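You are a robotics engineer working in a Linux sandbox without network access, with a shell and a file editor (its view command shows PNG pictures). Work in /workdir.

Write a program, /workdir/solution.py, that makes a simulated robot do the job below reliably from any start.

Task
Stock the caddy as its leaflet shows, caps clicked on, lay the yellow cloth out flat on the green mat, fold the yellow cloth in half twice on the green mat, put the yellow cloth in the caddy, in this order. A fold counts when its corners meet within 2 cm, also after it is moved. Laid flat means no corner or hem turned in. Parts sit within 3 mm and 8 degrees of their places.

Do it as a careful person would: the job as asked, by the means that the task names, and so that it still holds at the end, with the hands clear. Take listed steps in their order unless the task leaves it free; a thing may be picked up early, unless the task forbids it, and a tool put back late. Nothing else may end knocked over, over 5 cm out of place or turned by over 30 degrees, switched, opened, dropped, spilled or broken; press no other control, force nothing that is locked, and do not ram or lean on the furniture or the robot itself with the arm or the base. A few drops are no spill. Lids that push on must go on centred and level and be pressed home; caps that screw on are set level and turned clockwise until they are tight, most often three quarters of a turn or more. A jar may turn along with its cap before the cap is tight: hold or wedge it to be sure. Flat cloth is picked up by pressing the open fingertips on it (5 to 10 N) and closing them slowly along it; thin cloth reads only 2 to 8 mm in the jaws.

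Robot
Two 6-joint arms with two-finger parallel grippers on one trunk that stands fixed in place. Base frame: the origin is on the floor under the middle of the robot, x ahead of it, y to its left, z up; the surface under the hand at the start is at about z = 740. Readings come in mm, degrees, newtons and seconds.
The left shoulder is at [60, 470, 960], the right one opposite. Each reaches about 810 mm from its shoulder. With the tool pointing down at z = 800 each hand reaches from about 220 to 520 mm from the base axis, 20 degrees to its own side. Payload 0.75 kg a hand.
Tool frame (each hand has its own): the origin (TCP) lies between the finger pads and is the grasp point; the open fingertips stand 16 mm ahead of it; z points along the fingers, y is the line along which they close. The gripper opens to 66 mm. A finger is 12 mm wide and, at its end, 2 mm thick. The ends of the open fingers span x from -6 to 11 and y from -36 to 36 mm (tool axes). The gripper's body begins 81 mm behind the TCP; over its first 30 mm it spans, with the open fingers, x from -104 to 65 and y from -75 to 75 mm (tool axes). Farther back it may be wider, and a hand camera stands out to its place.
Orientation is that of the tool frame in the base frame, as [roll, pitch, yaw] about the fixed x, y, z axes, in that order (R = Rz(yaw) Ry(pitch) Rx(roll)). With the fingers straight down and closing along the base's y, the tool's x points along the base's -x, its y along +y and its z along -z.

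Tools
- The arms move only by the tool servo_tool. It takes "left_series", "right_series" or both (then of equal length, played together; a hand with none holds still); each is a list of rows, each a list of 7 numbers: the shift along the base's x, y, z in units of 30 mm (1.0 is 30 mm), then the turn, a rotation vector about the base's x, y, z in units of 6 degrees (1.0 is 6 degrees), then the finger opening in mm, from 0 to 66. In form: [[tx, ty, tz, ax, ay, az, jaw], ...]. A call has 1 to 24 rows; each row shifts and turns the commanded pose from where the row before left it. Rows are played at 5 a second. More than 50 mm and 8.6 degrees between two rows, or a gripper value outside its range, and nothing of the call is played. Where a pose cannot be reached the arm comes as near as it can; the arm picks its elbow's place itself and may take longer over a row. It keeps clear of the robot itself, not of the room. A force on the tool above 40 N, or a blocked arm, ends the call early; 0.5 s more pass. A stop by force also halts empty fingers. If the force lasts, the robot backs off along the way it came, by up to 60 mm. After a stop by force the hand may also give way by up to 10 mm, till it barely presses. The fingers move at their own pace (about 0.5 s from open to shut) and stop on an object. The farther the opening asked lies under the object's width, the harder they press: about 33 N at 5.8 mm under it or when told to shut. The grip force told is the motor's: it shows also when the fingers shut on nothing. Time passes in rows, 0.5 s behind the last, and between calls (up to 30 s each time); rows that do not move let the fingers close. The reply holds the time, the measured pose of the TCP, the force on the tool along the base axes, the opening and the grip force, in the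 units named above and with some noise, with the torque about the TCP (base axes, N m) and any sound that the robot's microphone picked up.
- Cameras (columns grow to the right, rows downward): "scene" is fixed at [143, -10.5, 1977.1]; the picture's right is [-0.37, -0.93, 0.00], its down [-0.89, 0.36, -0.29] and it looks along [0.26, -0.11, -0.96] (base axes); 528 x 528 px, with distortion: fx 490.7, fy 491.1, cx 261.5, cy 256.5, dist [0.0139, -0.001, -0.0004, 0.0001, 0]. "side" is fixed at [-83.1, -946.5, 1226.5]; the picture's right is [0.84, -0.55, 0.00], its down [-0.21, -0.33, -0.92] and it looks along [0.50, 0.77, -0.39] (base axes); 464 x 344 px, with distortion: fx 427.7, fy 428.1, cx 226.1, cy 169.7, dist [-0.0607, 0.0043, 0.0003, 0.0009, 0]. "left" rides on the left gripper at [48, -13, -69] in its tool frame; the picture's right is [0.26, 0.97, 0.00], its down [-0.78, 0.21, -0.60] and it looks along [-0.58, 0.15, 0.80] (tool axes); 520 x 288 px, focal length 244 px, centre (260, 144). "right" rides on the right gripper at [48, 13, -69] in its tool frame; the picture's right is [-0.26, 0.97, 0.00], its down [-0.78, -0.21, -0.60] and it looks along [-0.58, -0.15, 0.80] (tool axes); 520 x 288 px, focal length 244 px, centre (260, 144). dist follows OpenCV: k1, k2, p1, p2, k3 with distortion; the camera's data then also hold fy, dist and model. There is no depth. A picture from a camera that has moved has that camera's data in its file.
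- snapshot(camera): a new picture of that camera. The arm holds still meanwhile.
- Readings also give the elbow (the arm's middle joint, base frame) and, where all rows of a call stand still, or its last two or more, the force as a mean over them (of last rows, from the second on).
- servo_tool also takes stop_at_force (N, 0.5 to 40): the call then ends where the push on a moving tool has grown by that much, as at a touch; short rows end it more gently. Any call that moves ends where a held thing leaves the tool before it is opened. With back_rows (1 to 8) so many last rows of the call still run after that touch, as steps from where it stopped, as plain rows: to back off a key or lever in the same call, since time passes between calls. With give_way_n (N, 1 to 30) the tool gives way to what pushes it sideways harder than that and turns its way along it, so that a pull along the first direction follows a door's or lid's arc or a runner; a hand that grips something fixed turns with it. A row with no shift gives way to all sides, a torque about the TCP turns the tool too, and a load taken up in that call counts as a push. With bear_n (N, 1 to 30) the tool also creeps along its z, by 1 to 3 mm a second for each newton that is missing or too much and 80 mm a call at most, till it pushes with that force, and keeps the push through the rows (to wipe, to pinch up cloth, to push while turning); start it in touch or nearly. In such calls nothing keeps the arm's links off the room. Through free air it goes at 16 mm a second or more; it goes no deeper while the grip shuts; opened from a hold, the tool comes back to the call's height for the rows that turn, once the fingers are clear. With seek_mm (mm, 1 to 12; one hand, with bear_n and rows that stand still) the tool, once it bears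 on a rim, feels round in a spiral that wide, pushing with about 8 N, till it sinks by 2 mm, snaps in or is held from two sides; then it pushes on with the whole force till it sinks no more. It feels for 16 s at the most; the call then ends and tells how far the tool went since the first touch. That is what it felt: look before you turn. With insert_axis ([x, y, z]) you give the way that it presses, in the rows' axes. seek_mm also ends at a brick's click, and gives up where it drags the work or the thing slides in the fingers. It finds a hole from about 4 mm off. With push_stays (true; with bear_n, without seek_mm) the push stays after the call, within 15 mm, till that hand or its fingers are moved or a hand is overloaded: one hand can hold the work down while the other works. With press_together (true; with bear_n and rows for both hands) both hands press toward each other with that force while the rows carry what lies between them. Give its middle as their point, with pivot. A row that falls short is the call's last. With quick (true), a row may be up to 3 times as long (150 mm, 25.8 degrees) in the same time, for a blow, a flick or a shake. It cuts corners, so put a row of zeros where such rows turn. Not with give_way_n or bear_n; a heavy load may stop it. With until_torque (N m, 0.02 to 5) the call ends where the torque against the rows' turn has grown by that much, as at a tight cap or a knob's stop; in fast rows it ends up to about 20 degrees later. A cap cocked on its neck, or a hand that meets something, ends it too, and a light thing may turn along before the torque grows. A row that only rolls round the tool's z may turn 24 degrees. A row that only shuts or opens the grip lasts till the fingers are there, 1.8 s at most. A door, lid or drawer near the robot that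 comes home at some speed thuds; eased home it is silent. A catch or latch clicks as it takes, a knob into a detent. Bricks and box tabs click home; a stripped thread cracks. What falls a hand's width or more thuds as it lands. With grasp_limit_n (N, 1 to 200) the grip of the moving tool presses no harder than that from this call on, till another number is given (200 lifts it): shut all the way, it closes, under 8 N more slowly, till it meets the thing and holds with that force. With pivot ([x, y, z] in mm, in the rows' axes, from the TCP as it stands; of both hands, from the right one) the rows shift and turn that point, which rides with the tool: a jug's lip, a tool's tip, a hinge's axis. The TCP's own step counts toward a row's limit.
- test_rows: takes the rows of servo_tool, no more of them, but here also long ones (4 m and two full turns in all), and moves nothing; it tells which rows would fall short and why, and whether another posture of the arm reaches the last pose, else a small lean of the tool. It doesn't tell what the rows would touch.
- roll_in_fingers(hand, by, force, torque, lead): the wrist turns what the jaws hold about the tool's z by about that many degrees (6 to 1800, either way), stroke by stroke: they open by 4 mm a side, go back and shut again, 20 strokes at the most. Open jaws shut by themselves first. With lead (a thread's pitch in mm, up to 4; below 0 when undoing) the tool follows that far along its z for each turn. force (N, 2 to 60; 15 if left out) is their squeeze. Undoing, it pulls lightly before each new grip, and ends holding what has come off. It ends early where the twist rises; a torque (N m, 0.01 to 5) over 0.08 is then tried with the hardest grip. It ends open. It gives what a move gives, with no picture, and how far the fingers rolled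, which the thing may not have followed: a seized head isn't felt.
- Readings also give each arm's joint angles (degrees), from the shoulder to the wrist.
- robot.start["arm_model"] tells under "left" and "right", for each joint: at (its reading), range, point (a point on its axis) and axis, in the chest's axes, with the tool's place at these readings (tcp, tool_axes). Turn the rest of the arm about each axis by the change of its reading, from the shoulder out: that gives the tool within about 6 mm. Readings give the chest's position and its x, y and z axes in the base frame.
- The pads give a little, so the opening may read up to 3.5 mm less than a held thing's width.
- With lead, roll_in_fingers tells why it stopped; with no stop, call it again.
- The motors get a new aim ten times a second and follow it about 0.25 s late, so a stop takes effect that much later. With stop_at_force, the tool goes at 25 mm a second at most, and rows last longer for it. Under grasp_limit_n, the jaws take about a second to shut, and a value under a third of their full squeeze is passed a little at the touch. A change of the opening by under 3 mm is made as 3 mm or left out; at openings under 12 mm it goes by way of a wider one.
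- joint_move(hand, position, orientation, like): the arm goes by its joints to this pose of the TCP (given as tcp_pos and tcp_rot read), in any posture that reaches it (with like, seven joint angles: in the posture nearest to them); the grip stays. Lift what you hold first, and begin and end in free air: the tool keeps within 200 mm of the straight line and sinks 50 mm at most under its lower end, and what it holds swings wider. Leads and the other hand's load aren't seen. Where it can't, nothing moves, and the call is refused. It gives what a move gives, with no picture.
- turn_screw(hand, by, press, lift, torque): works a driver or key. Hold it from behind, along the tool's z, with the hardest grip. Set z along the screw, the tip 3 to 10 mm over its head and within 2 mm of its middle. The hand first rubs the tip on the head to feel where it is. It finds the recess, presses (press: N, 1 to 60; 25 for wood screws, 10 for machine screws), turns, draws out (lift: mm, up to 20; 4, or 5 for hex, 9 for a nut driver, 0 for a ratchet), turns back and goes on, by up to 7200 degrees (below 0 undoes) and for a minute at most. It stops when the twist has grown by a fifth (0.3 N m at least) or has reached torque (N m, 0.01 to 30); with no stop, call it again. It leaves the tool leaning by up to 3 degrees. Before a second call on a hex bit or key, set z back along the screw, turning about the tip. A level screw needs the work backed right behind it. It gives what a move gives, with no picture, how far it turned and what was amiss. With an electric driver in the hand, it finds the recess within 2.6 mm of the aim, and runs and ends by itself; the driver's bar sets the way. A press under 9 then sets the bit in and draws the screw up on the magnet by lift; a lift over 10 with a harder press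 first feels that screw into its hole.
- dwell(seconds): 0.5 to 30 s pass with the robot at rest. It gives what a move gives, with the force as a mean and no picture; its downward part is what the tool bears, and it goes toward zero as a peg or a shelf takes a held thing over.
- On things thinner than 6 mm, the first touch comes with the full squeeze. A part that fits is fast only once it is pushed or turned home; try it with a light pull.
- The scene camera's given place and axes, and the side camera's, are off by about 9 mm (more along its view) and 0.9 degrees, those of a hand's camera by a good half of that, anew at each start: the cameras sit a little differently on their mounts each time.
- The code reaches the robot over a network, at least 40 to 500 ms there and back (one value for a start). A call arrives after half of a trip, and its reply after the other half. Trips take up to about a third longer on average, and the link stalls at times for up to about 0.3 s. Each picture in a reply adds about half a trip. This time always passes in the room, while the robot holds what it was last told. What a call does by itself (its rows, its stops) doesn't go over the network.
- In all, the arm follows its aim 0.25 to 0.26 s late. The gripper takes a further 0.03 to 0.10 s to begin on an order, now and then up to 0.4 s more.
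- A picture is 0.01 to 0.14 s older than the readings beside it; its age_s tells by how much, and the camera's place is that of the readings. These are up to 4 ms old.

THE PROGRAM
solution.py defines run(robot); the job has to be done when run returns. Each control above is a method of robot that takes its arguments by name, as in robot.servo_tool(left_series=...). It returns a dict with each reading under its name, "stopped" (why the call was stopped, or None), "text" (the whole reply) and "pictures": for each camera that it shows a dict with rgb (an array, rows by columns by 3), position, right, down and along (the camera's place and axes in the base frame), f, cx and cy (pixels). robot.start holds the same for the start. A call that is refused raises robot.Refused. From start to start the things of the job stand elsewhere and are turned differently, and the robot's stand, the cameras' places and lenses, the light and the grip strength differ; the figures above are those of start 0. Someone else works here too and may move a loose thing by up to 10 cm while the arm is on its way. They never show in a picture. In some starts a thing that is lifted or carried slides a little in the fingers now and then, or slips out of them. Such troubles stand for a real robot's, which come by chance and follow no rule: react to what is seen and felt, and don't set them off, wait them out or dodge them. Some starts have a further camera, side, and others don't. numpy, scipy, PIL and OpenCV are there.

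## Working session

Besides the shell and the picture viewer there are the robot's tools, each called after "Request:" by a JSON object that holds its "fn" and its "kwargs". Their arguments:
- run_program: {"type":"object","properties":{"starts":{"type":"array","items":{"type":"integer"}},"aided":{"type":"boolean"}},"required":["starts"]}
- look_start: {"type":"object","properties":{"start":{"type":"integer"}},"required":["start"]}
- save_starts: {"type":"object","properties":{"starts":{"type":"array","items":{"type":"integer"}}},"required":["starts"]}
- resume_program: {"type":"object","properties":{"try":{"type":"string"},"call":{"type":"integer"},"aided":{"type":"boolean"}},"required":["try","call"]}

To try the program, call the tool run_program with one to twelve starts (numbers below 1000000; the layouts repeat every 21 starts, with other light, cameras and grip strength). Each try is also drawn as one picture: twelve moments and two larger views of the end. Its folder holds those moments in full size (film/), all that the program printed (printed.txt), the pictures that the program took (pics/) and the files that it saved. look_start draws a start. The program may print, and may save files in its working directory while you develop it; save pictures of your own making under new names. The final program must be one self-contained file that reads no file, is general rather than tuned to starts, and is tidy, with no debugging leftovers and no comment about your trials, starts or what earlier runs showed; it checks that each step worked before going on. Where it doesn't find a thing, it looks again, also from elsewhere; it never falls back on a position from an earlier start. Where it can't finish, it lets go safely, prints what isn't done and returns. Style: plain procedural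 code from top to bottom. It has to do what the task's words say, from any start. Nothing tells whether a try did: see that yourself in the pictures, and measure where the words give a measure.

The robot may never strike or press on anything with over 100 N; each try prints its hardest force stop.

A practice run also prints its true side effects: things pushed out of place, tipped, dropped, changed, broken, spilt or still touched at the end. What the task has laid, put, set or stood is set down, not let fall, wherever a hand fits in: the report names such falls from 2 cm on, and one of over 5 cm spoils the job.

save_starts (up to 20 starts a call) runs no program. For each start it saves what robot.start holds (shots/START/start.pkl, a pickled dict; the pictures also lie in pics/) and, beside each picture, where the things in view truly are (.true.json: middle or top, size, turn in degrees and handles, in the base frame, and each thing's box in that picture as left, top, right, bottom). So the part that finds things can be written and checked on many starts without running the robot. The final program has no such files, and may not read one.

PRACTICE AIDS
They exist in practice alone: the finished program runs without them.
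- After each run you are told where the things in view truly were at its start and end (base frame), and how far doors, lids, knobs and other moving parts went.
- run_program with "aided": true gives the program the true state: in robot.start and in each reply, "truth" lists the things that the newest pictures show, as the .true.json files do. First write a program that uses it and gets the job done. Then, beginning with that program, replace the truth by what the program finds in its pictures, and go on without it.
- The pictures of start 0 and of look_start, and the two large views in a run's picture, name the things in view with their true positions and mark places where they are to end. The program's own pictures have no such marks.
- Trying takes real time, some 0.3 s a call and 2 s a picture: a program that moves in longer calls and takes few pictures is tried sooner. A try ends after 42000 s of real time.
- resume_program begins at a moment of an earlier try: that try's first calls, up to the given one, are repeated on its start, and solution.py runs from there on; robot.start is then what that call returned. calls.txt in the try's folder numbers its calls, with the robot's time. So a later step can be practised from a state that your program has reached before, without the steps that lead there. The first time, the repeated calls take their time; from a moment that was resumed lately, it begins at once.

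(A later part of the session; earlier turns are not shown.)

```bash
cd /workdir && cat src/kin.py src/cam.py src/motion.py src/survey.py
```

```text
import numpy as np
import cv2
from scipy import ndimage
from scipy.optimize import least_squares
from scipy.spatial.transform import Rotation

# Lengths are in mm and angles in degrees. A pose is a pair (position, rotation matrix).

HANDS = ("left", "right")
TABLE = 740.0
UP = np.array([0.0, 0.0, 1.0])
SHOULDER = {"left": np.array([60.0, 470.0, 960.0]), "right": np.array([60.0, -470.0, 960.0])}
UPPER_ARM = np.array([59.55, 0.0, 300.0])
FOREARM = 300.0
HAND_LENGTH = 199.7
FLANGE_TO_TOOL = np.array([[0.0, 0, 1], [0, 1, 0], [-1, 0, 0]])
JOINT_LOW = np.array([-170, -100, 20, -170, -100, -170])
JOINT_HIGH = np.array([170, 67, 172, 170, 122, 170])
OPEN = 66.0
TIP = 16.0

S = {}  # what the program knows at the moment: readings, commands, calibration, places of things


# ---------------------------------------------------------------- geometry and kinematics

def unit(v):
    return np.asarray(v, float) / max(np.linalg.norm(v), 1e-9)


def wrap(angle):
    return (angle + 180.0) % 360.0 - 180.0


def heading(v):
    return np.degrees(np.arctan2(v[1], v[0]))


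def towards(angle):
    return np.array([np.cos(np.radians(angle)), np.sin(np.radians(angle)), 0.0])


def at(xy, z):
    return np.array([xy[0], xy[1], z], float)


def turn(vector):
    return cv2.Rodrigues(np.radians(np.asarray(vector, float)))[0]


def turn_vector(R):
    return Rotation.from_matrix(R).as_rotvec(degrees=True)


def tool_frame(azimuth, lean, roll=0.0):
    """Fingers leaning from straight down towards azimuth; without roll they close along a level line."""
    return turn([0, 0, azimuth]) @ turn([0, -lean, 0]) @ turn([0, 0, roll]) @ np.diag([-1.0, 1, -1])


def chain(hand, q):
    """Axes of the six joints, a point on each, and the tool's pose."""
    R = turn([0, 0, q[0]])
    axes = [UP, R[:, 1], R[:, 1]]
    elbow = SHOULDER[hand] + R @ turn([0, q[1], 0]) @ UPPER_ARM
    R = R @ turn([0, q[1] + q[2] - 90, 0])
    wrist = elbow + FOREARM * R[:, 0]
    axes.append(R[:, 0])
    R = R @ turn([q[3], 0, 0])
    axes.append(R[:, 1])
    R = R @ turn([0, q[4], 0]) @ turn([q[5], 0, 0])
    axes.append(R[:, 0])
    points = [SHOULDER[hand], SHOULDER[hand], elbow, wrist, wrist, wrist]
    return np.array(axes), np.array(points), (wrist + HAND_LENGTH * R[:, 0], R @ FLANGE_TO_TOOL)


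def joints_for(hand, pose, near=None):
    """Joint angles for a pose, elbow up, with the wrist turned nearest to `near`."""
    p, R = pose
    d = p - HAND_LENGTH * R[:, 2] - SHOULDER[hand]
    upper, span = np.linalg.norm(UPPER_ARM), np.linalg.norm(d)
    rise = np.degrees(np.arctan2(d[2], np.hypot(d[0], d[1])))
    at_shoulder = np.degrees(np.arccos(np.clip((upper**2 + span**2 - FOREARM**2) / (2 * upper * span), -1, 1)))
    at_wrist = np.degrees(np.arccos(np.clip((FOREARM**2 + span**2 - upper**2) / (2 * FOREARM * span), -1, 1)))
    q0 = heading(d)
    q1 = np.degrees(np.arctan2(UPPER_ARM[2], UPPER_ARM[0])) - rise - at_shoulder
    q2 = at_wrist - rise + 90 - q1
    M = (turn([0, 0, q0]) @ turn([0, at_wrist - rise, 0])).T @ R @ FLANGE_TO_TOOL.T
    q3, q5 = np.degrees([np.arctan2(M[1, 0], -M[2, 0]), np.arctan2(M[0, 1], M[0, 2])])
    q4 = np.degrees(np.arccos(np.clip(M[0, 0], -1, 1)))
    options = [np.array([q0, q1, q2, q3, q4, q5]), np.array([q0, q1, q2, q3 + 180, -q4, q5 + 180])]
    if near is None:
        options[1][3:] = wrap(options[1][3:])
        return min(options, key=lambda q: abs(q[3]))
    return min((near + wrap(q - near) for q in options), key=lambda q: np.abs(q - near).sum())


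def within_limits(hand, q):
    read = q - S["model"][hand][:6]
    return bool(np.all(read >= JOINT_LOW) and np.all(read <= JOINT_HIGH))


def blend(a, b, s):
    return a[0] + s * (b[0] - a[0]), turn(s * turn_vector(b[1] @ a[1].T)) @ a[1]
# ---------------------------------------------------------------- cameras and outlines

def project(view, points):
    """Pixels (column, row) of points; those behind the camera go far off the picture."""
    c = (points - view["t"]) @ view["R"]
    depth = c[..., 2:]
    xy = np.where(depth > 5, c[..., :2] / np.maximum(depth, 5), 50.0)
    r2 = np.minimum((xy**2).sum(-1, keepdims=True), 1.5)
    return xy * (1 + view["k"][0] * r2 + view["k"][1] * r2**2) * view["f"] + view["centre"]


def rays(view, pixels):
    seen = (np.asarray(pixels, float) - view["centre"]) / view["f"]
    xy = seen
    for _ in range(4):
        r2 = (xy**2).sum(-1, keepdims=True)
        xy = seen / (1 + view["k"][0] * r2 + view["k"][1] * r2**2)
    d = np.concatenate([xy, np.ones_like(xy[..., :1])], -1) @ view["R"].T
    return d / np.linalg.norm(d, axis=-1, keepdims=True)


def on_plane(view, pixels, z):
    d = rays(view, pixels)
    return view["t"] + d * (z - view["t"][2]) / np.minimum(d[..., 2:], -1e-3)


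def sample(image, pixels, outside=0.0, order=1):
    return ndimage.map_coordinates(image, [pixels[..., 1], pixels[..., 0]], order=order, cval=outside)


def raw_view(name, picture):
    """A picture with its camera as the robot reports it."""
    u, _, v = np.linalg.svd(np.array([picture["right"], picture["down"], picture["along"]], float).T)
    return {"name": name, "rgb": picture["rgb"], "R": u @ v, "t": np.array(picture["position"], float),
            "f": np.array([picture["f"], picture.get("fy", picture["f"])], float),
            "centre": np.array([picture["cx"], picture["cy"]]) - 0.5, "k": list(picture.get("dist", [0, 0]))[:2],
            "free": np.ones(picture["rgb"].shape[:2], np.float32)}


def nudged(view, x):
    """The view with its camera turned (x[:3]) and shifted (x[3:6]) in its own axes."""
    return dict(view, R=view["R"] @ turn(x[:3]), t=view["t"] + view["R"] @ x[3:6])


def line_samples(a, b, outward, step):
    """Rows of (point, tangent, outward direction) along a straight edge."""
    count = max(2, int(np.linalg.norm(b - a) / step))
    points = a + ((np.arange(count) + 0.5) / count)[:, None] * (b - a)
    return np.c_[points, np.tile(np.r_[unit(b - a), outward], (count, 1))]


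def box_outline(low, high, eye, step):
    """Samples of those edges of an upright box that form its outline seen from `eye`."""
    ends, out = np.array([low, high], float), []
    for along in range(3):
        i, j = (along + 1) % 3, (along + 2) % 3
        for si in (0, 1):
            for sj in (0, 1):
                if ((eye[i] > ends[si, i]) == si) == ((eye[j] > ends[sj, j]) == sj):
                    continue
                a, outward = ends[0].copy(), np.zeros(3)
                a[i], a[j] = ends[si, i], ends[sj, j]
                outward[i], outward[j] = 2 * si - 1, 2 * sj - 1
                b = a.copy()
                b[along] = ends[1, along]
                out.append(line_samples(a, b, outward, step))
    return np.vstack(out)


def find_edges(view, image, samples, radius, least):
    """Searches across each sample for the place where `image` rises outwards.

    Returns the pixels found, the outline's normals and which samples found an edge."""
    points = samples[:, :3]
    start = project(view, points)
    along = project(view, points + 0.5 * samples[:, 3:6]) - start
    along /= np.maximum(np.linalg.norm(along, axis=1, keepdims=True), 1e-9)
    normal = along[:, ::-1] * [1, -1]
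    normal *= np.sign(((project(view, points + 0.5 * samples[:, 6:9]) - start) * normal).sum(1))[:, None]
    steps = np.arange(-radius - 1, radius + 1.01, 0.5)
    line = start[:, None] + steps[:, None] * normal[:, None]
    profile = sum(sample(image, line + k * along[:, None], np.nan) for k in (-1, 0, 1)) / 3
    free = sample(view["free"], line, order=0)
    rise = np.nan_to_num(profile[:, 2:] - profile[:, :-2]) * free[:, 1:-1]
    steps = steps[1:-1]
    row = np.arange(len(points))
    best = np.clip((rise * np.exp(-0.7 * (steps / radius)**2)).argmax(1), 1, len(steps) - 2)
    before, peak, after = rise[row, best - 1], rise[row, best], rise[row, best + 1]
    offset = steps[best] + 0.5 * np.clip(0.5 * (before - after) / np.minimum(before - 2 * peak + after, -1e-6), -1, 1)
    found = (peak > least) & (free[:, len(steps) // 2 + 1] > 0) & (peak >= before) & (peak >= after)
    return start + offset[:, None] * normal, normal, found


def edge_errors(view, points, pixels, normals):
    return ((project(view, points) - pixels) * normals).sum(1)

# ---------------------------------------------------------------- moving the arms

PLAY = np.array([0.05, 0.55, 0.45, 0.15, 0.15, 0.0])  # how far each joint trails its command through friction
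STIFFNESS = np.array([5.0, 5, 4, 2.5, 2, 2.5])  # N m for each degree that a joint is held back


class Stuck(Exception):
    """The step at hand cannot be carried on."""


def call(tool, **arguments):
    try:
        reply = getattr(S["robot"], tool)(**arguments)
    except S["robot"].Refused as refusal:
        raise Stuck(f"{tool} was refused: {refusal}")
    if "time" in reply:
        S["reading"] = reply
    return reply


def reading(hand, name):
    return S["reading"][f"{hand}_{name}"]


def read_joints(hand):
    mirror = 1 if hand == "right" else -1
    return np.delete(reading(hand, "joint angles"), 2) * np.array([mirror, 1, 1, mirror, 1, mirror])


def tool_pose(hand):
    """Where the tool truly is: the readings with the calibration applied."""
    q, model = read_joints(hand), S["model"][hand]
    p, R = chain(hand, q + model[:6])[2]
    return p + model[6:9] + reading(hand, "tcp_pos") - chain(hand, q)[2][0], R


def true_joints(hand):
    return joints_at(hand, tool_pose(hand), read_joints(hand))


def joints_at(hand, pose, near=None):
    return joints_for(hand, (pose[0] - S["model"][hand][6:9], pose[1]), near)


def wrist_span(hand, pose):
    return np.linalg.norm(pose[0] - HAND_LENGTH * pose[1][:, 2] - SHOULDER[hand] - S["model"][hand][6:9])


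def reachable(hand, pose):
    return within_limits(hand, joints_at(hand, pose))


def command_for(hand, q):
    """The pose to ask for so that the joints stand at q, against their friction and the push that is wanted."""
    axes, points, (tcp, _) = chain(hand, q)
    give = np.cross(axes, tcp - points) @ S["push"][hand] / 1000 / STIFFNESS
    return chain(hand, q - S["model"][hand][:6] + PLAY * S["play"][hand] + give)[2]


def rows_for(hand, joints, push=None):
    """Rows that lead a hand from where it is through these joint angles, building up a push (N) on the way."""
    q, rows = true_joints(hand), []
    last = command_for(hand, q)
    pushes = np.linspace(S["push"][hand], np.zeros(3) if push is None else push, len(joints) + 1)[1:]
    for goal, S["push"][hand] in zip(joints, pushes):
        S["play"][hand] = np.clip(S["play"][hand] + (goal - q) / 0.15, -1, 1)
        q, pose = goal, command_for(hand, goal)
        rows.append(np.r_[(pose[0] - last[0]) / 30, turn_vector(pose[1] @ last[1].T) / 6, S["jaw"][hand]])
        last = pose
    return np.array(rows)


def send(rows, **options):
    """Plays rows for one hand or both. True if all of them ran."""
    count = len(next(iter(rows.values())))
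    split = {hand: [] for hand in rows}
    for i in range(count):
        parts = max(int(max(np.linalg.norm(r[i, :3]) * 30 / 49, np.linalg.norm(r[i, 3:6]) * 6 / 8.4)) + 1
                    for r in rows.values())
        for hand, r in rows.items():
            split[hand] += [[float(v) for v in (*(r[i, :6] / parts), r[i, 6])]] * parts
    for first in range(0, len(next(iter(split.values()))), 24):
        series = {hand + "_series": r[first:first + 24] for hand, r in split.items()}
        reply = call("servo_tool", **series, **options)
        S["sounds"] += " ".join(str(value) for key, value in reply.items() if "sound" in key or "heard" in key)
        if reply["stopped"] or any("out of reach" in key for key in reply):
            dbg("STOP", reply["stopped"], [(k, v) for k, v in reply.items() if "out of reach" in k])
            for hand in rows:
                S["play"][hand], S["push"][hand] = np.zeros(6), np.zeros(3)
            return False
    return True


def steps_between(a, b, step):
    turned = np.linalg.norm(turn_vector(b[1] @ a[1].T))
    return int(max(np.linalg.norm(b[0] - a[0]) / step, turned / min(7.0, step / 3))) + 1


def follow(paths, step=38.0, jaws=None, rest=0, push=None, **options):
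    """Moves hands in straight lines through their lists of poses, in time with each other, then rests for some rows."""
    S["jaw"].update(jaws or {})
    last = {hand: tool_pose(hand) for hand in paths}
    joints = {hand: [true_joints(hand)] for hand in paths}
    for goals in zip(*paths.values()):
        goals = dict(zip(paths, goals))
        count = max(steps_between(last[hand], goals[hand], step) for hand in paths)
        for hand in paths:
            for k in range(1, count + 1):
                joints[hand].append(joints_at(hand, blend(last[hand], goals[hand], k / count), joints[hand][-1]))
        last = goals
    return send({hand: rows_for(hand, q[1:] + q[-1:] * rest, push) for hand, q in joints.items()}, **options)


def go(hand, *poses, jaw=None, **options):
    return follow({hand: poses}, jaws=None if jaw is None else {hand: jaw}, **options)


def sweep(goals):
    """Moves hands by their joints, straight from where these stand to where they must. True if all rows ran."""
    ends = {hand: (true_joints(hand), joints_at(hand, pose)) for hand, pose in goals.items()}
    count = 1
    for hand, (a, b) in ends.items():
        way = [chain(hand, a + (b - a) * s)[2] for s in np.linspace(0, 1, 7)]
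        count = max(count, int(6 * max(max(np.linalg.norm(v[0] - u[0]) / 44,
                                           np.linalg.norm(turn_vector(v[1] @ u[1].T)) / 7.8)
                                       for u, v in zip(way, way[1:]))) + 1)
    shares = np.arange(1, count + 1)[:, None] / count
    return send({hand: rows_for(hand, a + (b - a) * shares) for hand, (a, b) in ends.items()})


def swing(goals, jaw=None):
    """Moves hands through free air by their joints, which also unwinds the wrists. True if they have got there."""
    def astray(hand):
        return np.abs(true_joints(hand) - joints_at(hand, goals[hand])).max()

    if jaw is not None:
        S["jaw"].update({hand: jaw for hand in goals})
    if goals and not sweep(goals):
        for hand in [*goals, *goals]:
            if astray(hand) > 4:
                sweep({hand: goals[hand]})
    for hand in goals:
        if astray(hand) > 25:
            q = joints_at(hand, goals[hand]) - S["model"][hand][:6]
            p, R = chain(hand, q)[2]
            mirror = 1 if hand == "right" else -1
            like = np.insert(q * np.array([mirror, 1, 1, mirror, 1, mirror]), 2, 0.0)
            try:
                call("joint_move", hand=hand, position=p.tolist(), like=like.tolist(),
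                     orientation=Rotation.from_matrix(R).as_euler("xyz", degrees=True).tolist())
            except Stuck:
                return False
    return all(astray(hand) < 8 for hand in goals)


def press(hands, force):
    """Has hands that touch something bear straight down on it with this force, without sliding."""
    return send({hand: rows_for(hand, [true_joints(hand)] * 3, -force * UP) for hand in hands})


def still(hands, jaws, **options):
    """Rows that only work the fingers, one for each opening in `jaws`."""
    for hand in hands:
        S["jaw"][hand] = jaws[-1]
    return send({hand: np.c_[np.zeros((len(jaws), 6)), jaws] for hand in hands}, **options)


def shifted(pose, by):
    return pose[0] + by, pose[1]


def pose_with(point, place, R):
    """The pose that brings a point given in the tool's frame to a place."""
    return place - R @ point, R


# ---------------------------------------------------------------- looking round

PARKED = {"left": (np.array([375.0, 430, 1010]), tool_frame(-15, 0)),
          "right": (np.array([375.0, -480, 1010]), tool_frame(0, 0))}
# Views of the caddy: azimuth from the line from the shoulder, lean, distance, and the point looked at (caddy's x).
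CALIBRATION_VIEWS = {"right": [(-20, 0, 440, 0), (-55, 0, 400, 0), (-25, 15, 300, 80), (10, 20, 320, 70),
                               (30, 0, 360, 20), (-5, -20, 380, 0)],
                     "left": [(0, 8, 450, 0), (-30, 15, 420, 0), (-8, 28, 390, 20), (9, 12, 420, 40)]}


def radial(hand, point):
    return heading(point[:2] - SHOULDER[hand][:2])


def viewpoint(hand, target, azimuth, lean, distance, lowest=905.0):
    """A reachable pose from which the hand's camera has `target` between the fingers."""
    camera = camera_in_tool(hand)
    for _ in range(30):
        pose = pose_with(camera["t"] + distance * camera["R"][:, 2], target, tool_frame(azimuth, lean))
        if pose[0][2] < lowest:
            distance += 12
        elif np.linalg.norm(pose[0] - HAND_LENGTH * pose[1][:, 2] - SHOULDER[hand]) > 575:
            lean, distance = lean + 2, distance + 4
        elif pose[0][0] < 270 or not reachable(hand, pose):
            lean -= 3
        else:
            break
    return pose


def look_from(hand, pose):
    swing({hand: pose}, OPEN)
    return look(hand)


def calibrate(hand, free_caddy):
    views = []
    for azimuth, lean, distance, x in CALIBRATION_VIEWS[hand]:
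        target = from_caddy(np.array([x, 0.0, 10.0]))
        views.append(look_from(hand, viewpoint(hand, target, radial(hand, target) + azimuth, lean, distance)))
        if free_caddy and len(views) == 1:
            S["caddy"] = search_caddy(views[0])[0]
    return calibrate_from(hand, views, free_caddy)
```

```bash
cd /workdir && cat src/stock.py
```

```text
# ---------------------------------------------------------------- stocking the caddy

HOLES = {"bottle": (101.5, 69.5), "tube": (101.5, 21.7), "brush": (101.5, -20), "puffer": (101.5, -67.3)}
CLOSES = {"lid": "tube", "cap": "bottle"}
SEAT_HEIGHT = {"bottle": 4, "tube": 4, "brush": 4, "puffer": 4, "lid": 76, "cap": 90}  # of the foot, over the mat
ENTRY_HEIGHT = {"bottle": 26, "tube": 26, "brush": 26, "puffer": 26, "lid": 87, "cap": 110}
GRIP_HEIGHT = {"bottle": 60, "tube": 60, "brush": 62, "puffer": 50, "lid": 10, "cap": 12}
GRIP_FORCE = {"bottle": 25, "tube": 20, "brush": 25, "puffer": 28, "lid": 28, "cap": 28}
SQUEEZED = {"puffer": (31, 72)}  # heights between which the grip changes a part's outline
PAD = np.array([4.0, 0, 8])  # the middle of the pads, in the tool's frame
CARRY_HEIGHT = 122.0
PART_VIEWS = {"right": [((380, -430, 1020), 0, -20), ((360, -240, 1020), 20, -22), ((350, -100, 985), 50, -8)],
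              "left": [((335, 90, 1010), -45, -22)]}


def seat_of(name):
    return from_caddy(np.array([*HOLES[CLOSES.get(name, name)], SEAT_HEIGHT[name]], float))


def grip_width(name, across=0):
    if name == "brush":
        return 2 * (section(name, 50)[0] if across else BRUSH_HALF_WIDTH)
    return 2 * section(name, GRIP_HEIGHT[name])[0]


def gripper_pieces(opening):
    """Points all over each finger and each block of the gripper's body, in the tool's frame."""
    fingers = [np.array([[x, side * (opening / 2 + share * min(2 + 0.48 * d, 23)), TIP - d] for d in range(0, 85, 4)
                         for x in np.linspace(max(-0.42 * d, -29), min(10 + 0.27 * d, 27), 3 + d // 10)
                         for share in (0.1, 1)]) for side in (-1, 1)]
    blocks = [(np.linspace(-32, 22, 5), np.linspace(-76, 76, 13), (-68, -97)),
              (np.linspace(35, 66, 3), np.linspace(-5, 28, 3), (-66, -90)),
              (np.linspace(-106, -40, 5), np.linspace(-48, 48, 7), (-92, -135))]
    return fingers + [np.vstack([grid(xs, ys, z) for z in zs]) for xs, ys, zs in blocks]


def clearance(points, but=None):
    """The least distance from these points to the caddy, its leaflet and the parts."""
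    local = to_caddy(points)
    gaps = [np.max(np.abs(local) - CADDY_HIGH, 1), S["leaflet"] + 0.3 * local[:, 2] - points[:, 0]]
    for name, foot in [*S["feet"].items(), *((name, seat_of(name)) for name in S["seated"])]:
        if name not in (but, CLOSES.get(but)):
            heights, radii, _ = zip(*PROFILES[name])
            z = points[:, 2] - foot[2]
            radius = BRUSH_HALF_WIDTH if name == "brush" else np.interp(z, heights, radii)
            gaps.append(np.maximum(np.linalg.norm((points - foot)[:, :2], axis=1) - radius, z - heights[-1]))
    return np.min(gaps)


def strain(hand, pose):
    """How awkward a pose is for an arm: 0 when easy, over 100 when out of the question."""
    q, span = joints_at(hand, pose), wrist_span(hand, pose)
    return (200 * (not within_limits(hand, q) or span > 594) + max(0, span - 560) / 4 + max(0, 30 - abs(q[4]))
            + max(0, abs(q[3]) - 40) / 4 + max(0, abs(q[5]) - 110) / 4)


def would_reach(hand, poses):
    last, rows = tool_pose(hand), []
    for pose in poses:
        rows.append([*((pose[0] - last[0]) / 30).tolist(), *(turn_vector(pose[1] @ last[1].T) / 6).tolist(), OPEN])
        last = pose
    return not any("fall short" in key for key in call("test_rows", **{hand + "_series": rows}))


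def grip_pose(name, foot, azimuth, lean):
    return pose_with(PAD, foot + GRIP_HEIGHT[name] * UP, tool_frame(azimuth, lean))


def grip_cost(name, foot, azimuth, lean, opening, rise):
    pose = grip_pose(name, foot, azimuth, lean)
    points = np.vstack(gripper_pieces(opening)) @ pose[1].T + pose[0]
    to_heap = np.linalg.norm(points[points[:, 2] < TABLE + 35, None, :2] - S["heap"][:, :2], axis=2)
    return (max(strain("right", pose), strain("right", shifted(pose, rise * UP)))
            + 4 * max(0, 7 - clearance(points, name)) + max(0, 12 - np.min(to_heap, initial=99))
            + abs(wrap(azimuth - radial("right", foot))) / 40)


def plan_grips(name, foot, yaw):
    """Ways to carry a part to its seat, best first: lean, azimuth at the pick, azimuth at the seat, width held."""
    seat, plans = seat_of(name), []
    for lean in (0, 8, 14, 20, 26, 32, 38, 44):
        if name == "brush":
            pairs = [(yaw + k + flip, S["caddy"][2] + k, grip_width(name, k)) for k in (0, 90, -90) for flip in (-180, 0, 180)]
        else:
            azimuth = min(range(-45, 91, 15), key=lambda a: grip_cost(name, seat, a, lean, grip_width(name) + 6, 50))
            pairs = [(a, azimuth, grip_width(name)) for a in radial("right", foot) + np.arange(-90, 91, 15)]
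        plans += [(grip_cost(name, foot, pick, lean, width + 16, CARRY_HEIGHT) + abs(lean - 18) / 6
                   + grip_cost(name, seat, place, lean, width + 6, 50), lean, pick, place, width)
                  for pick, place, width in pairs]
    dbg("plans", [np.round(p, 1).tolist() for p in sorted(plans)[:2]])
    return [plan[1:] for plan in sorted(plans) if plan[0] < 200]


def note_heap(views):
    """Notes where on the mat the crumpled cloth lies."""
    places = grid(np.arange(250, 720, 10), S["caddy"][1] + np.arange(-200, 520, 10), TABLE + 4)
    free = np.array([sample(view["free"], project(view, places), order=0) for view in views])
    cloth = np.array([sample(colour_map(view, "cloth"), project(view, places)) for view in views])
    S["heap"] = places[(cloth * free).sum(0) > 0.75 * free.sum(0) + 0.2]


def note_parts(views):
    for name in PROFILES:
        if name not in S["seated"]:
            foot, score = search_part(name, views)
            dbg("seen", name, foot, round(score, 2))
            S["feet"].pop(name, None)
            if score > 0.25:
                S["feet"][name] = foot
    note_heap(views)


def survey(hand):
    return [look_from(hand, (np.array(place, float), tool_frame(azimuth, lean))) for place, azimuth, lean in PART_VIEWS[hand]]


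def rise(hand, z):
    pose = tool_pose(hand)
    if pose[0][2] < z:
        go(hand, (at(pose[0], z), pose[1]))


def descend(hand, pose, stages):
    """Comes down on a pose in stages, each of which puts right what the last one missed."""
    for height in stages:
        if not go(hand, shifted(pose, height * UP), step=26):
            return False
    return True


def pick_part(name):
    """Takes a standing part. Returns its pose in the tool's frame and the yaw it is to get, or None."""
    foot = S["feet"][name]
    middle = foot + height_of(name) / 2 * UP
    first = look_from("right", viewpoint("right", middle, radial("right", foot), 5, 200, 890))
    foot, score = search_part(name, [first], foot, 15)
    x, fit = fit_standing(name, [first], foot)
    dbg("first", name, x, round(score, 2), round(fit, 2))
    if score < 0.25 or fit < 0.4:
        return None
    foot = S["feet"][name] = at(x, TABLE)
    for lean, azimuth, place, width in plan_grips(name, foot, x[2])[:8]:
        grip = grip_pose(name, foot, azimuth, lean)
        above = shifted(grip, (height_of(name) + 32 - GRIP_HEIGHT[name]) * UP)
        high = at(grip[0], max(890, above[0][2])), grip[1]
        if would_reach("right", [high, grip]):
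            break
    else:
        raise Stuck(f"the {name} is out of reach")
    swing({"right": high})
    go("right", above, above)
    second = look("right")
    (x2, fit), yaw = fit_part(name, [second], standing, np.array([8, 8, 10.0]), x, (14, 8, 4, 2.5)), x[2]
    x, both = fit_part(name, [first, second], standing, np.array([8, 8, 10.0]), x2, (4, 2.5))
    dbg("second", x2, round(fit, 2), x, round(both, 2), lean, round(azimuth), place)
    if fit < 0.4:
        return None
    if name == "brush":
        azimuth += x[2] - yaw
    grip = grip_pose(name, at(x, TABLE), azimuth, lean)
    S["jaw"]["right"] = min(width + 16, OPEN)
    if not descend("right", grip, (30, 12, 0)):
        return None
    dbg("off", tool_pose("right")[0] - grip[0])
    still(["right"], [0], grasp_limit_n=GRIP_FORCE[name])
    dbg("width", reading("right", "gripper_width"), reading("right", "grasp_force"))
    if abs(reading("right", "gripper_width") - width + 1.5) > 7:
        still(["right"], [min(width + 16, OPEN)])
        return None
    p, R = tool_pose("right")
    yaw = x[2] if name == "brush" else azimuth
    held = (at(x, TABLE) - p) @ R * [1, 0, 1], R.T @ turn([0, 0, yaw])
    return held, yaw + place - azimuth - S["caddy"][2]


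def tool_for(held, foot, yaw):
    return pose_with(held[0], foot, turn([0, 0, yaw]) @ held[1].T)


def held_pose(held):
    p, R = tool_pose("right")
    return p + R @ held[0], R @ held[1]


def blanked(view, pieces, margin):
    """The view with these convex pieces, each a set of points, left out."""
    hidden = np.zeros(view["free"].shape, np.uint8)
    for points in pieces:
        cv2.fillConvexPoly(hidden, cv2.convexHull(np.clip(project(view, points), -3000, 3000).astype(np.int32)), 1)
    return dict(view, free=view["free"] * (1 - cv2.dilate(hidden, np.ones((2 * margin + 1,) * 2, np.uint8))))


def without(view, poses):
    """The view with these parts, given with their poses, left out."""
    stacks = [rings(name, 20) @ R.T + p for name, (p, R) in poses.items()]
    return blanked(view, [np.vstack(pair) for stack in stacks for pair in zip(stack, stack[1:])], 3)


def without_gripper(view, hand, margin):
    if view["name"] == hand:
        return view
    p, R = tool_pose(hand)
    return blanked(view, [points @ R.T + p for points in gripper_pieces(reading(hand, "gripper_width"))], margin)


def in_front(view, pose, but=None):
    """The poses of the seated parts that are nearer to the camera than a pose."""
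    poses = {name: (seat_of(name), turn([0, 0, S["caddy"][2]])) for name in S["seated"] if name != but}
    distance = np.linalg.norm((pose[0] - view["t"])[:2])
    return {name: other for name, other in poses.items()
            if np.linalg.norm((other[0] - view["t"])[:2]) < distance - 20 or CLOSES.get(name, "") == but}


def hole_rims():
    """Samples of the rims of the rack's empty holes, in the caddy's frame."""
    out = [np.zeros((0, 9))]
    for name in set(HOLES) - set(S["seated"]):
        corners = rings(name)[0] + 0.5 * np.array([towards(a) for a in np.arange(0, 360, 7.5)])
        if name == "brush":
            corners = np.array([[7.5, 13.5, 0], [-7.5, 13.5, 0], [-7.5, -13.5, 0], [7.5, -13.5, 0]])
        corners = corners[::2 if name != "brush" else 1] + at(HOLES[name], RACK_HIGH[2])
        out += [line_samples(a, b, np.cross(unit(b - a), UP), 2.5) for a, b in zip(corners, np.roll(corners, -1, 0))]
    return np.vstack(out)


def sunk(pose):
    """The heights on a part that the rack hides."""
    return -1, TABLE + RACK_HIGH[2] + 2 - pose[0][2]


def rack_edges(view, radius):
    """Edges of the caddy, of its empty holes and of the parts that stand in it, all placed in the room."""
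    upright = turn([0, 0, S["caddy"][2]])
    seated = {name: (seat_of(name), upright) for name in S["seated"]}
    bare = without(view, seated)
    points, pixels, normals = caddy_edges(bare, radius)
    edges = [(from_caddy(points), pixels, normals)]
    rims = hole_rims()
    rims = np.c_[from_caddy(rims[:, :3]), rims[:, 3:6] @ upright.T, rims[:, 6:] @ upright.T]
    if len(rims):
        pixels, normals, found = find_edges(bare, np.minimum(brightness(view), 90), rims, radius, 5)
        edges.append((rims[found, :3], pixels[found], normals[found]))
    for name, pose in seated.items():
        points, pixels, normals = part_edges(without(view, in_front(view, pose, name)), name, pose, radius,
                                             sunk(pose))[0]
        edges.append((points @ upright.T + pose[0], pixels, normals))
    return [np.vstack(column) for column in zip(*edges)]


def sight(name, held):
    """Sees the held part and the rack with both hands' cameras, and notes if the caddy has crept.

    Returns how the part lies in the fingers; the same with the arm's own error added, to steer by; and how much of the
    part's outline agrees."""
    still(["right"], [0])
    views, (p, R) = [look(hand) for hand in HANDS], tool_pose("right")
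    grip = held[0] + held[1][:, 2] * GRIP_HEIGHT[name]

    def in_tool(x):
        turned = turn([x[15], x[16], 0]) @ held[1] @ turn([0, 0, x[17]])
        return grip + x[12:15] - turned[:, 2] * GRIP_HEIGHT[name], turned

    def scene(x):
        fitted = [dict(view, R=view["R"] @ turn(y[:3]), t=view["t"] + y[3:] - at(x[18:], 0))
                  for view, y in zip(views, (x[:6], x[6:12]))]
        swivel = fitted[1]["R"] @ views[1]["R"].T
        foot, axes = in_tool(x)
        return fitted, (fitted[1]["t"] + swivel @ (p + R @ foot - views[1]["t"]), swivel @ R @ axes)

    def errors(x):
        fitted, (foot, axes) = scene(x)
        return (np.concatenate([edge_errors(view, *edges) for view, edges in zip(fitted, rack)]),
                np.concatenate([edge_errors(view, e[0] @ axes.T + foot, *e[1:]) for view, (e, _) in zip(fitted, part)]))

    start = x = np.r_[S.get("drift", np.zeros(12)), np.zeros(8)]
    drift = 1.0 if "drift" in S else 3.0
    spread = np.r_[[0.3] * 3, [2 * drift] * 3, [0.2] * 3, [drift] * 3, 2, 0.7, 3, 1.5, 4, 2.5, 1, 1]
    for radius in (10, 6, 4, 2.5, 2.5):
        fitted, pose = scene(x)
        rack = [rack_edges(without(without_gripper(view, "right", 4), {name: pose}), radius) for view in fitted]
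        part = [part_edges(without(without_gripper(view, "right", 0), in_front(view, pose)), name, pose, radius, hidden)
                for view, hidden in zip(fitted, (sunk(pose), SQUEEZED.get(name, sunk(pose))))]
        x = least_squares(lambda x: np.r_[0.5 * softened(np.concatenate(errors(x)), radius / 4), (x - start) / spread],
                          x, x_scale=spread, max_nfev=8).x
    fit = (np.abs(errors(x)[1]) < 1.3).sum() / max(sum(count for _, count in part), 25)
    S["drift"], S["caddy"] = x[:12] * np.repeat([0, 1, 0, 1], 3), S["caddy"] + at(x[18:], 0)
    S["FIT"], (foot, axes) = scene(np.r_[x[:18], 0, 0])
    dbg("sight", x, round(fit, 2), [len(e[0]) for e in rack], [len(e[0][0]) for e in part], name,
        "EST", foot + axes[:, 2] * height_of(name) / 2 - seat_of(name) - height_of(name) / 2 * UP, round(tilt(axes)), "TRUE", true_off(name))
    return in_tool(x), ((foot - p) @ R, R.T @ axes), fit


def tilt(axes):
    return np.degrees(np.arccos(min(axes[2, 2], 1.0)))


def caddy_agreement(view):
    """The share of the caddy's visible outline that is found where the caddy is thought to be."""
    view = without(without_gripper(view, "right", 5), {name: standing([*seat_of(name)[:2], 0]) for name in S["seated"]})
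    fitted, edges = fitted_to_caddy(view, (8, 4, 2.5), (0.4, 0.4, 0.4, 3, 3, 3))
    outline = from_caddy(box_outline(CADDY_LOW, CADDY_HIGH, to_caddy(view["t"]), 6)[:, :3])
    moved = np.linalg.norm(fitted["t"] - view["t"])
    share = len(edges[0]) / max(sample(view["free"], project(fitted, outline), order=0).sum(), 20)
    dbg("caddy agrees", round(share, 2), round(moved, 1))
    return share if moved < 9 else 0


def find_caddy(hand):
    """Finds the caddy anew after it has been moved."""
    middle = from_caddy(np.zeros(3))
    views = [without_gripper(look_from(hand, viewpoint(hand, middle, radial(hand, middle) + azimuth, 10, 450)), "right", 5)
             for azimuth in (-15, 5)]
    caddy = max((search_caddy(view, S["caddy"], 120) for view in views), key=lambda found: found[1])[0]
    for radius in (12, 8, 4, 2.5):
        edges = [caddy_edges(view, radius, caddy) for view in views]
        caddy = least_squares(lambda x: softened(np.concatenate(
            [edge_errors(view, from_caddy(e[0], x), *e[1:]) for view, e in zip(views, edges)] + [0.01 * (x - caddy)]),
            radius / 4), caddy).x
    dbg("caddy", S["caddy"], "->", caddy)
    S["caddy"] = caddy


def watch(name):
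    """Brings the left hand's camera to bear on a part's seat, making sure of the caddy's place."""
    for attempt in range(2):
        target = at(seat_of(name), TABLE + 0.5 * ENTRY_HEIGHT[name] + 20)
        view = look_from("left", viewpoint("left", target, radial("left", target) + 7, 24, 320, 920))
        if attempt or caddy_agreement(view) > 0.4:
            return
        find_caddy("left")


def mouth_of(name):
    """The mouth of a part's seat, and axes there: outwards from the shoulder, leftwards and up."""
    mouth = at(seat_of(name), TABLE + ENTRY_HEIGHT[name])
    return mouth, turn([0, 0, radial("right", mouth)])


def off_mouth(name, steer):
    mouth, axes = mouth_of(name)
    dbg("   at", (held_pose(steer)[0] - mouth) @ axes, reading("right", "contact_force"), S["sounds"])
    return (held_pose(steer)[0] - mouth) @ axes


def lead_foot(name, steer, *offsets, step=9):
    """Shifts the tool so that the held part's foot passes through these offsets from the mouth of its seat."""
    now, axes = off_mouth(name, steer), mouth_of(name)[1]
    go("right", *[shifted(tool_pose("right"), axes @ (offset - now)) for offset in np.array(offsets)], step=step, rest=1)
    return off_mouth(name, steer)


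def upright_at(name, held, yaw, offset):
    mouth, axes = mouth_of(name)
    return tool_for(held, mouth + axes @ offset, yaw + S["caddy"][2])


def insert(name, steer, yaw):
    """Lowers the part into its seat and pushes it home. False if it has met the rim instead.

    A part for the rack lands a little short and slides outwards until it sinks in; a cap comes straight down."""
    depth, short = ENTRY_HEIGHT[name] - SEAT_HEIGHT[name], 0 if name in CLOSES else -2.5
    S["sounds"] = ""
    lead_foot(name, steer, (short - 2, -1, 6))
    for _ in range(3):
        off = lead_foot(name, steer, (short, 0, 2))
        if abs(off[0] - short) < 1.6 and abs(off[1]) < 0.7:
            break
    off = lead_foot(name, steer, (short, 0, -2), (short / 2, 0, -3.5), (0, 0, -5))
    if off[2] > -3:
        off = lead_foot(name, steer, (0, -1.5, -3), (0, 1.5, -3), (0, 0, -3.5))
    if off[2] > -3:
        return False
    for height in (-0.6 * depth, -depth, -depth):
        if off[2] > 2 - depth:
            go("right", upright_at(name, steer, yaw, (0, 0, height)), step=9, rest=1)
            off = off_mouth(name, steer)
    if name in CLOSES and off[2] > 5 - depth:
        off = lead_foot(name, steer, *[(*(4 * towards(a)[:2]), off[2]) for a in range(0, 361, 60)], (0, 0, off[2] - 2))
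    if off[2] > 6 - depth:
        return False
    for force in (12, 19, 26, 32) if name in CLOSES else (4,):
        if "snap" not in S["sounds"]:
            press(["right"], force)
            off_mouth(name, steer)
    press(["right"], 0)
    return name not in CLOSES or "snap" in S["sounds"]


def set_part(name, held, yaw):
    """Carries the held part to its seat and sets it in. False if it has slipped out on the way."""
    S["feet"].pop(name)
    go("right", shifted(tool_pose("right"), (TABLE + CARRY_HEIGHT - held_pose(held)[0][2]) * UP), step=30)
    go("right", upright_at(name, held, yaw, (-45, -20, CARRY_HEIGHT - ENTRY_HEIGHT[name])), step=30)
    watch(name)
    steer = held
    for attempt in range(9):
        if reading("right", "gripper_width") < 4:
            return False
        off = off_mouth(name, steer)
        if off[2] < 5:
            lead_foot(name, steer, (*off[:2], 18), step=20)
        go("right", *[upright_at(name, steer, yaw, offset) for offset in ((-26, -12, 26), (-10, -5, 13))], step=20)
        held, steer, fit = sight(name, held)
        if fit < 0.35 or off_mouth(name, steer)[2] < 6 or tilt(held_pose(steer)[1]) > 3.5 + attempt / 3:
            continue
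        if insert(name, steer, yaw):
            held, steer, fit = sight(name, held)
            foot, axes = held_pose(steer)
            if name in CLOSES or fit > 0.35 and np.linalg.norm(foot - seat_of(name)) < 6 and tilt(axes) < 7:
                break
    else:
        raise Stuck(f"the {name} does not go into its place")
    still(["right"], [min(max(reading("right", "gripper_width"), grip_width(name)) + 12, OPEN)])
    go("right", shifted(tool_pose("right"), (height_of(name) - GRIP_HEIGHT[name] + 35) * UP), step=20)
    S["seated"].append(name)
    return True


def stock(name):
    for attempt in range(5):
        rise("right", 890)
        if attempt or name not in S["feet"]:
            note_parts(survey("right"))
        got = name in S["feet"] and pick_part(name)
        done = got and set_part(name, *got)
        swing({"left": PARKED["left"]})
        if done:
            return
    raise Stuck(f"the {name} could not be taken")


def prepare(robot):
    begin(robot)
    S.update(feet={}, seated=[])
    swing(PARKED, OPEN)
    S["caddy"], score = search_caddy(look("scene"))
    views = calibrate("right", 1)[0] + survey("right")
    swing({"right": PARKED["right"]})
    views += calibrate("left", 0)[0] + survey("left")
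    swing({"left": PARKED["left"]})
    S["leaflet"] = S["caddy"][0] + 158
    note_parts(views)
```

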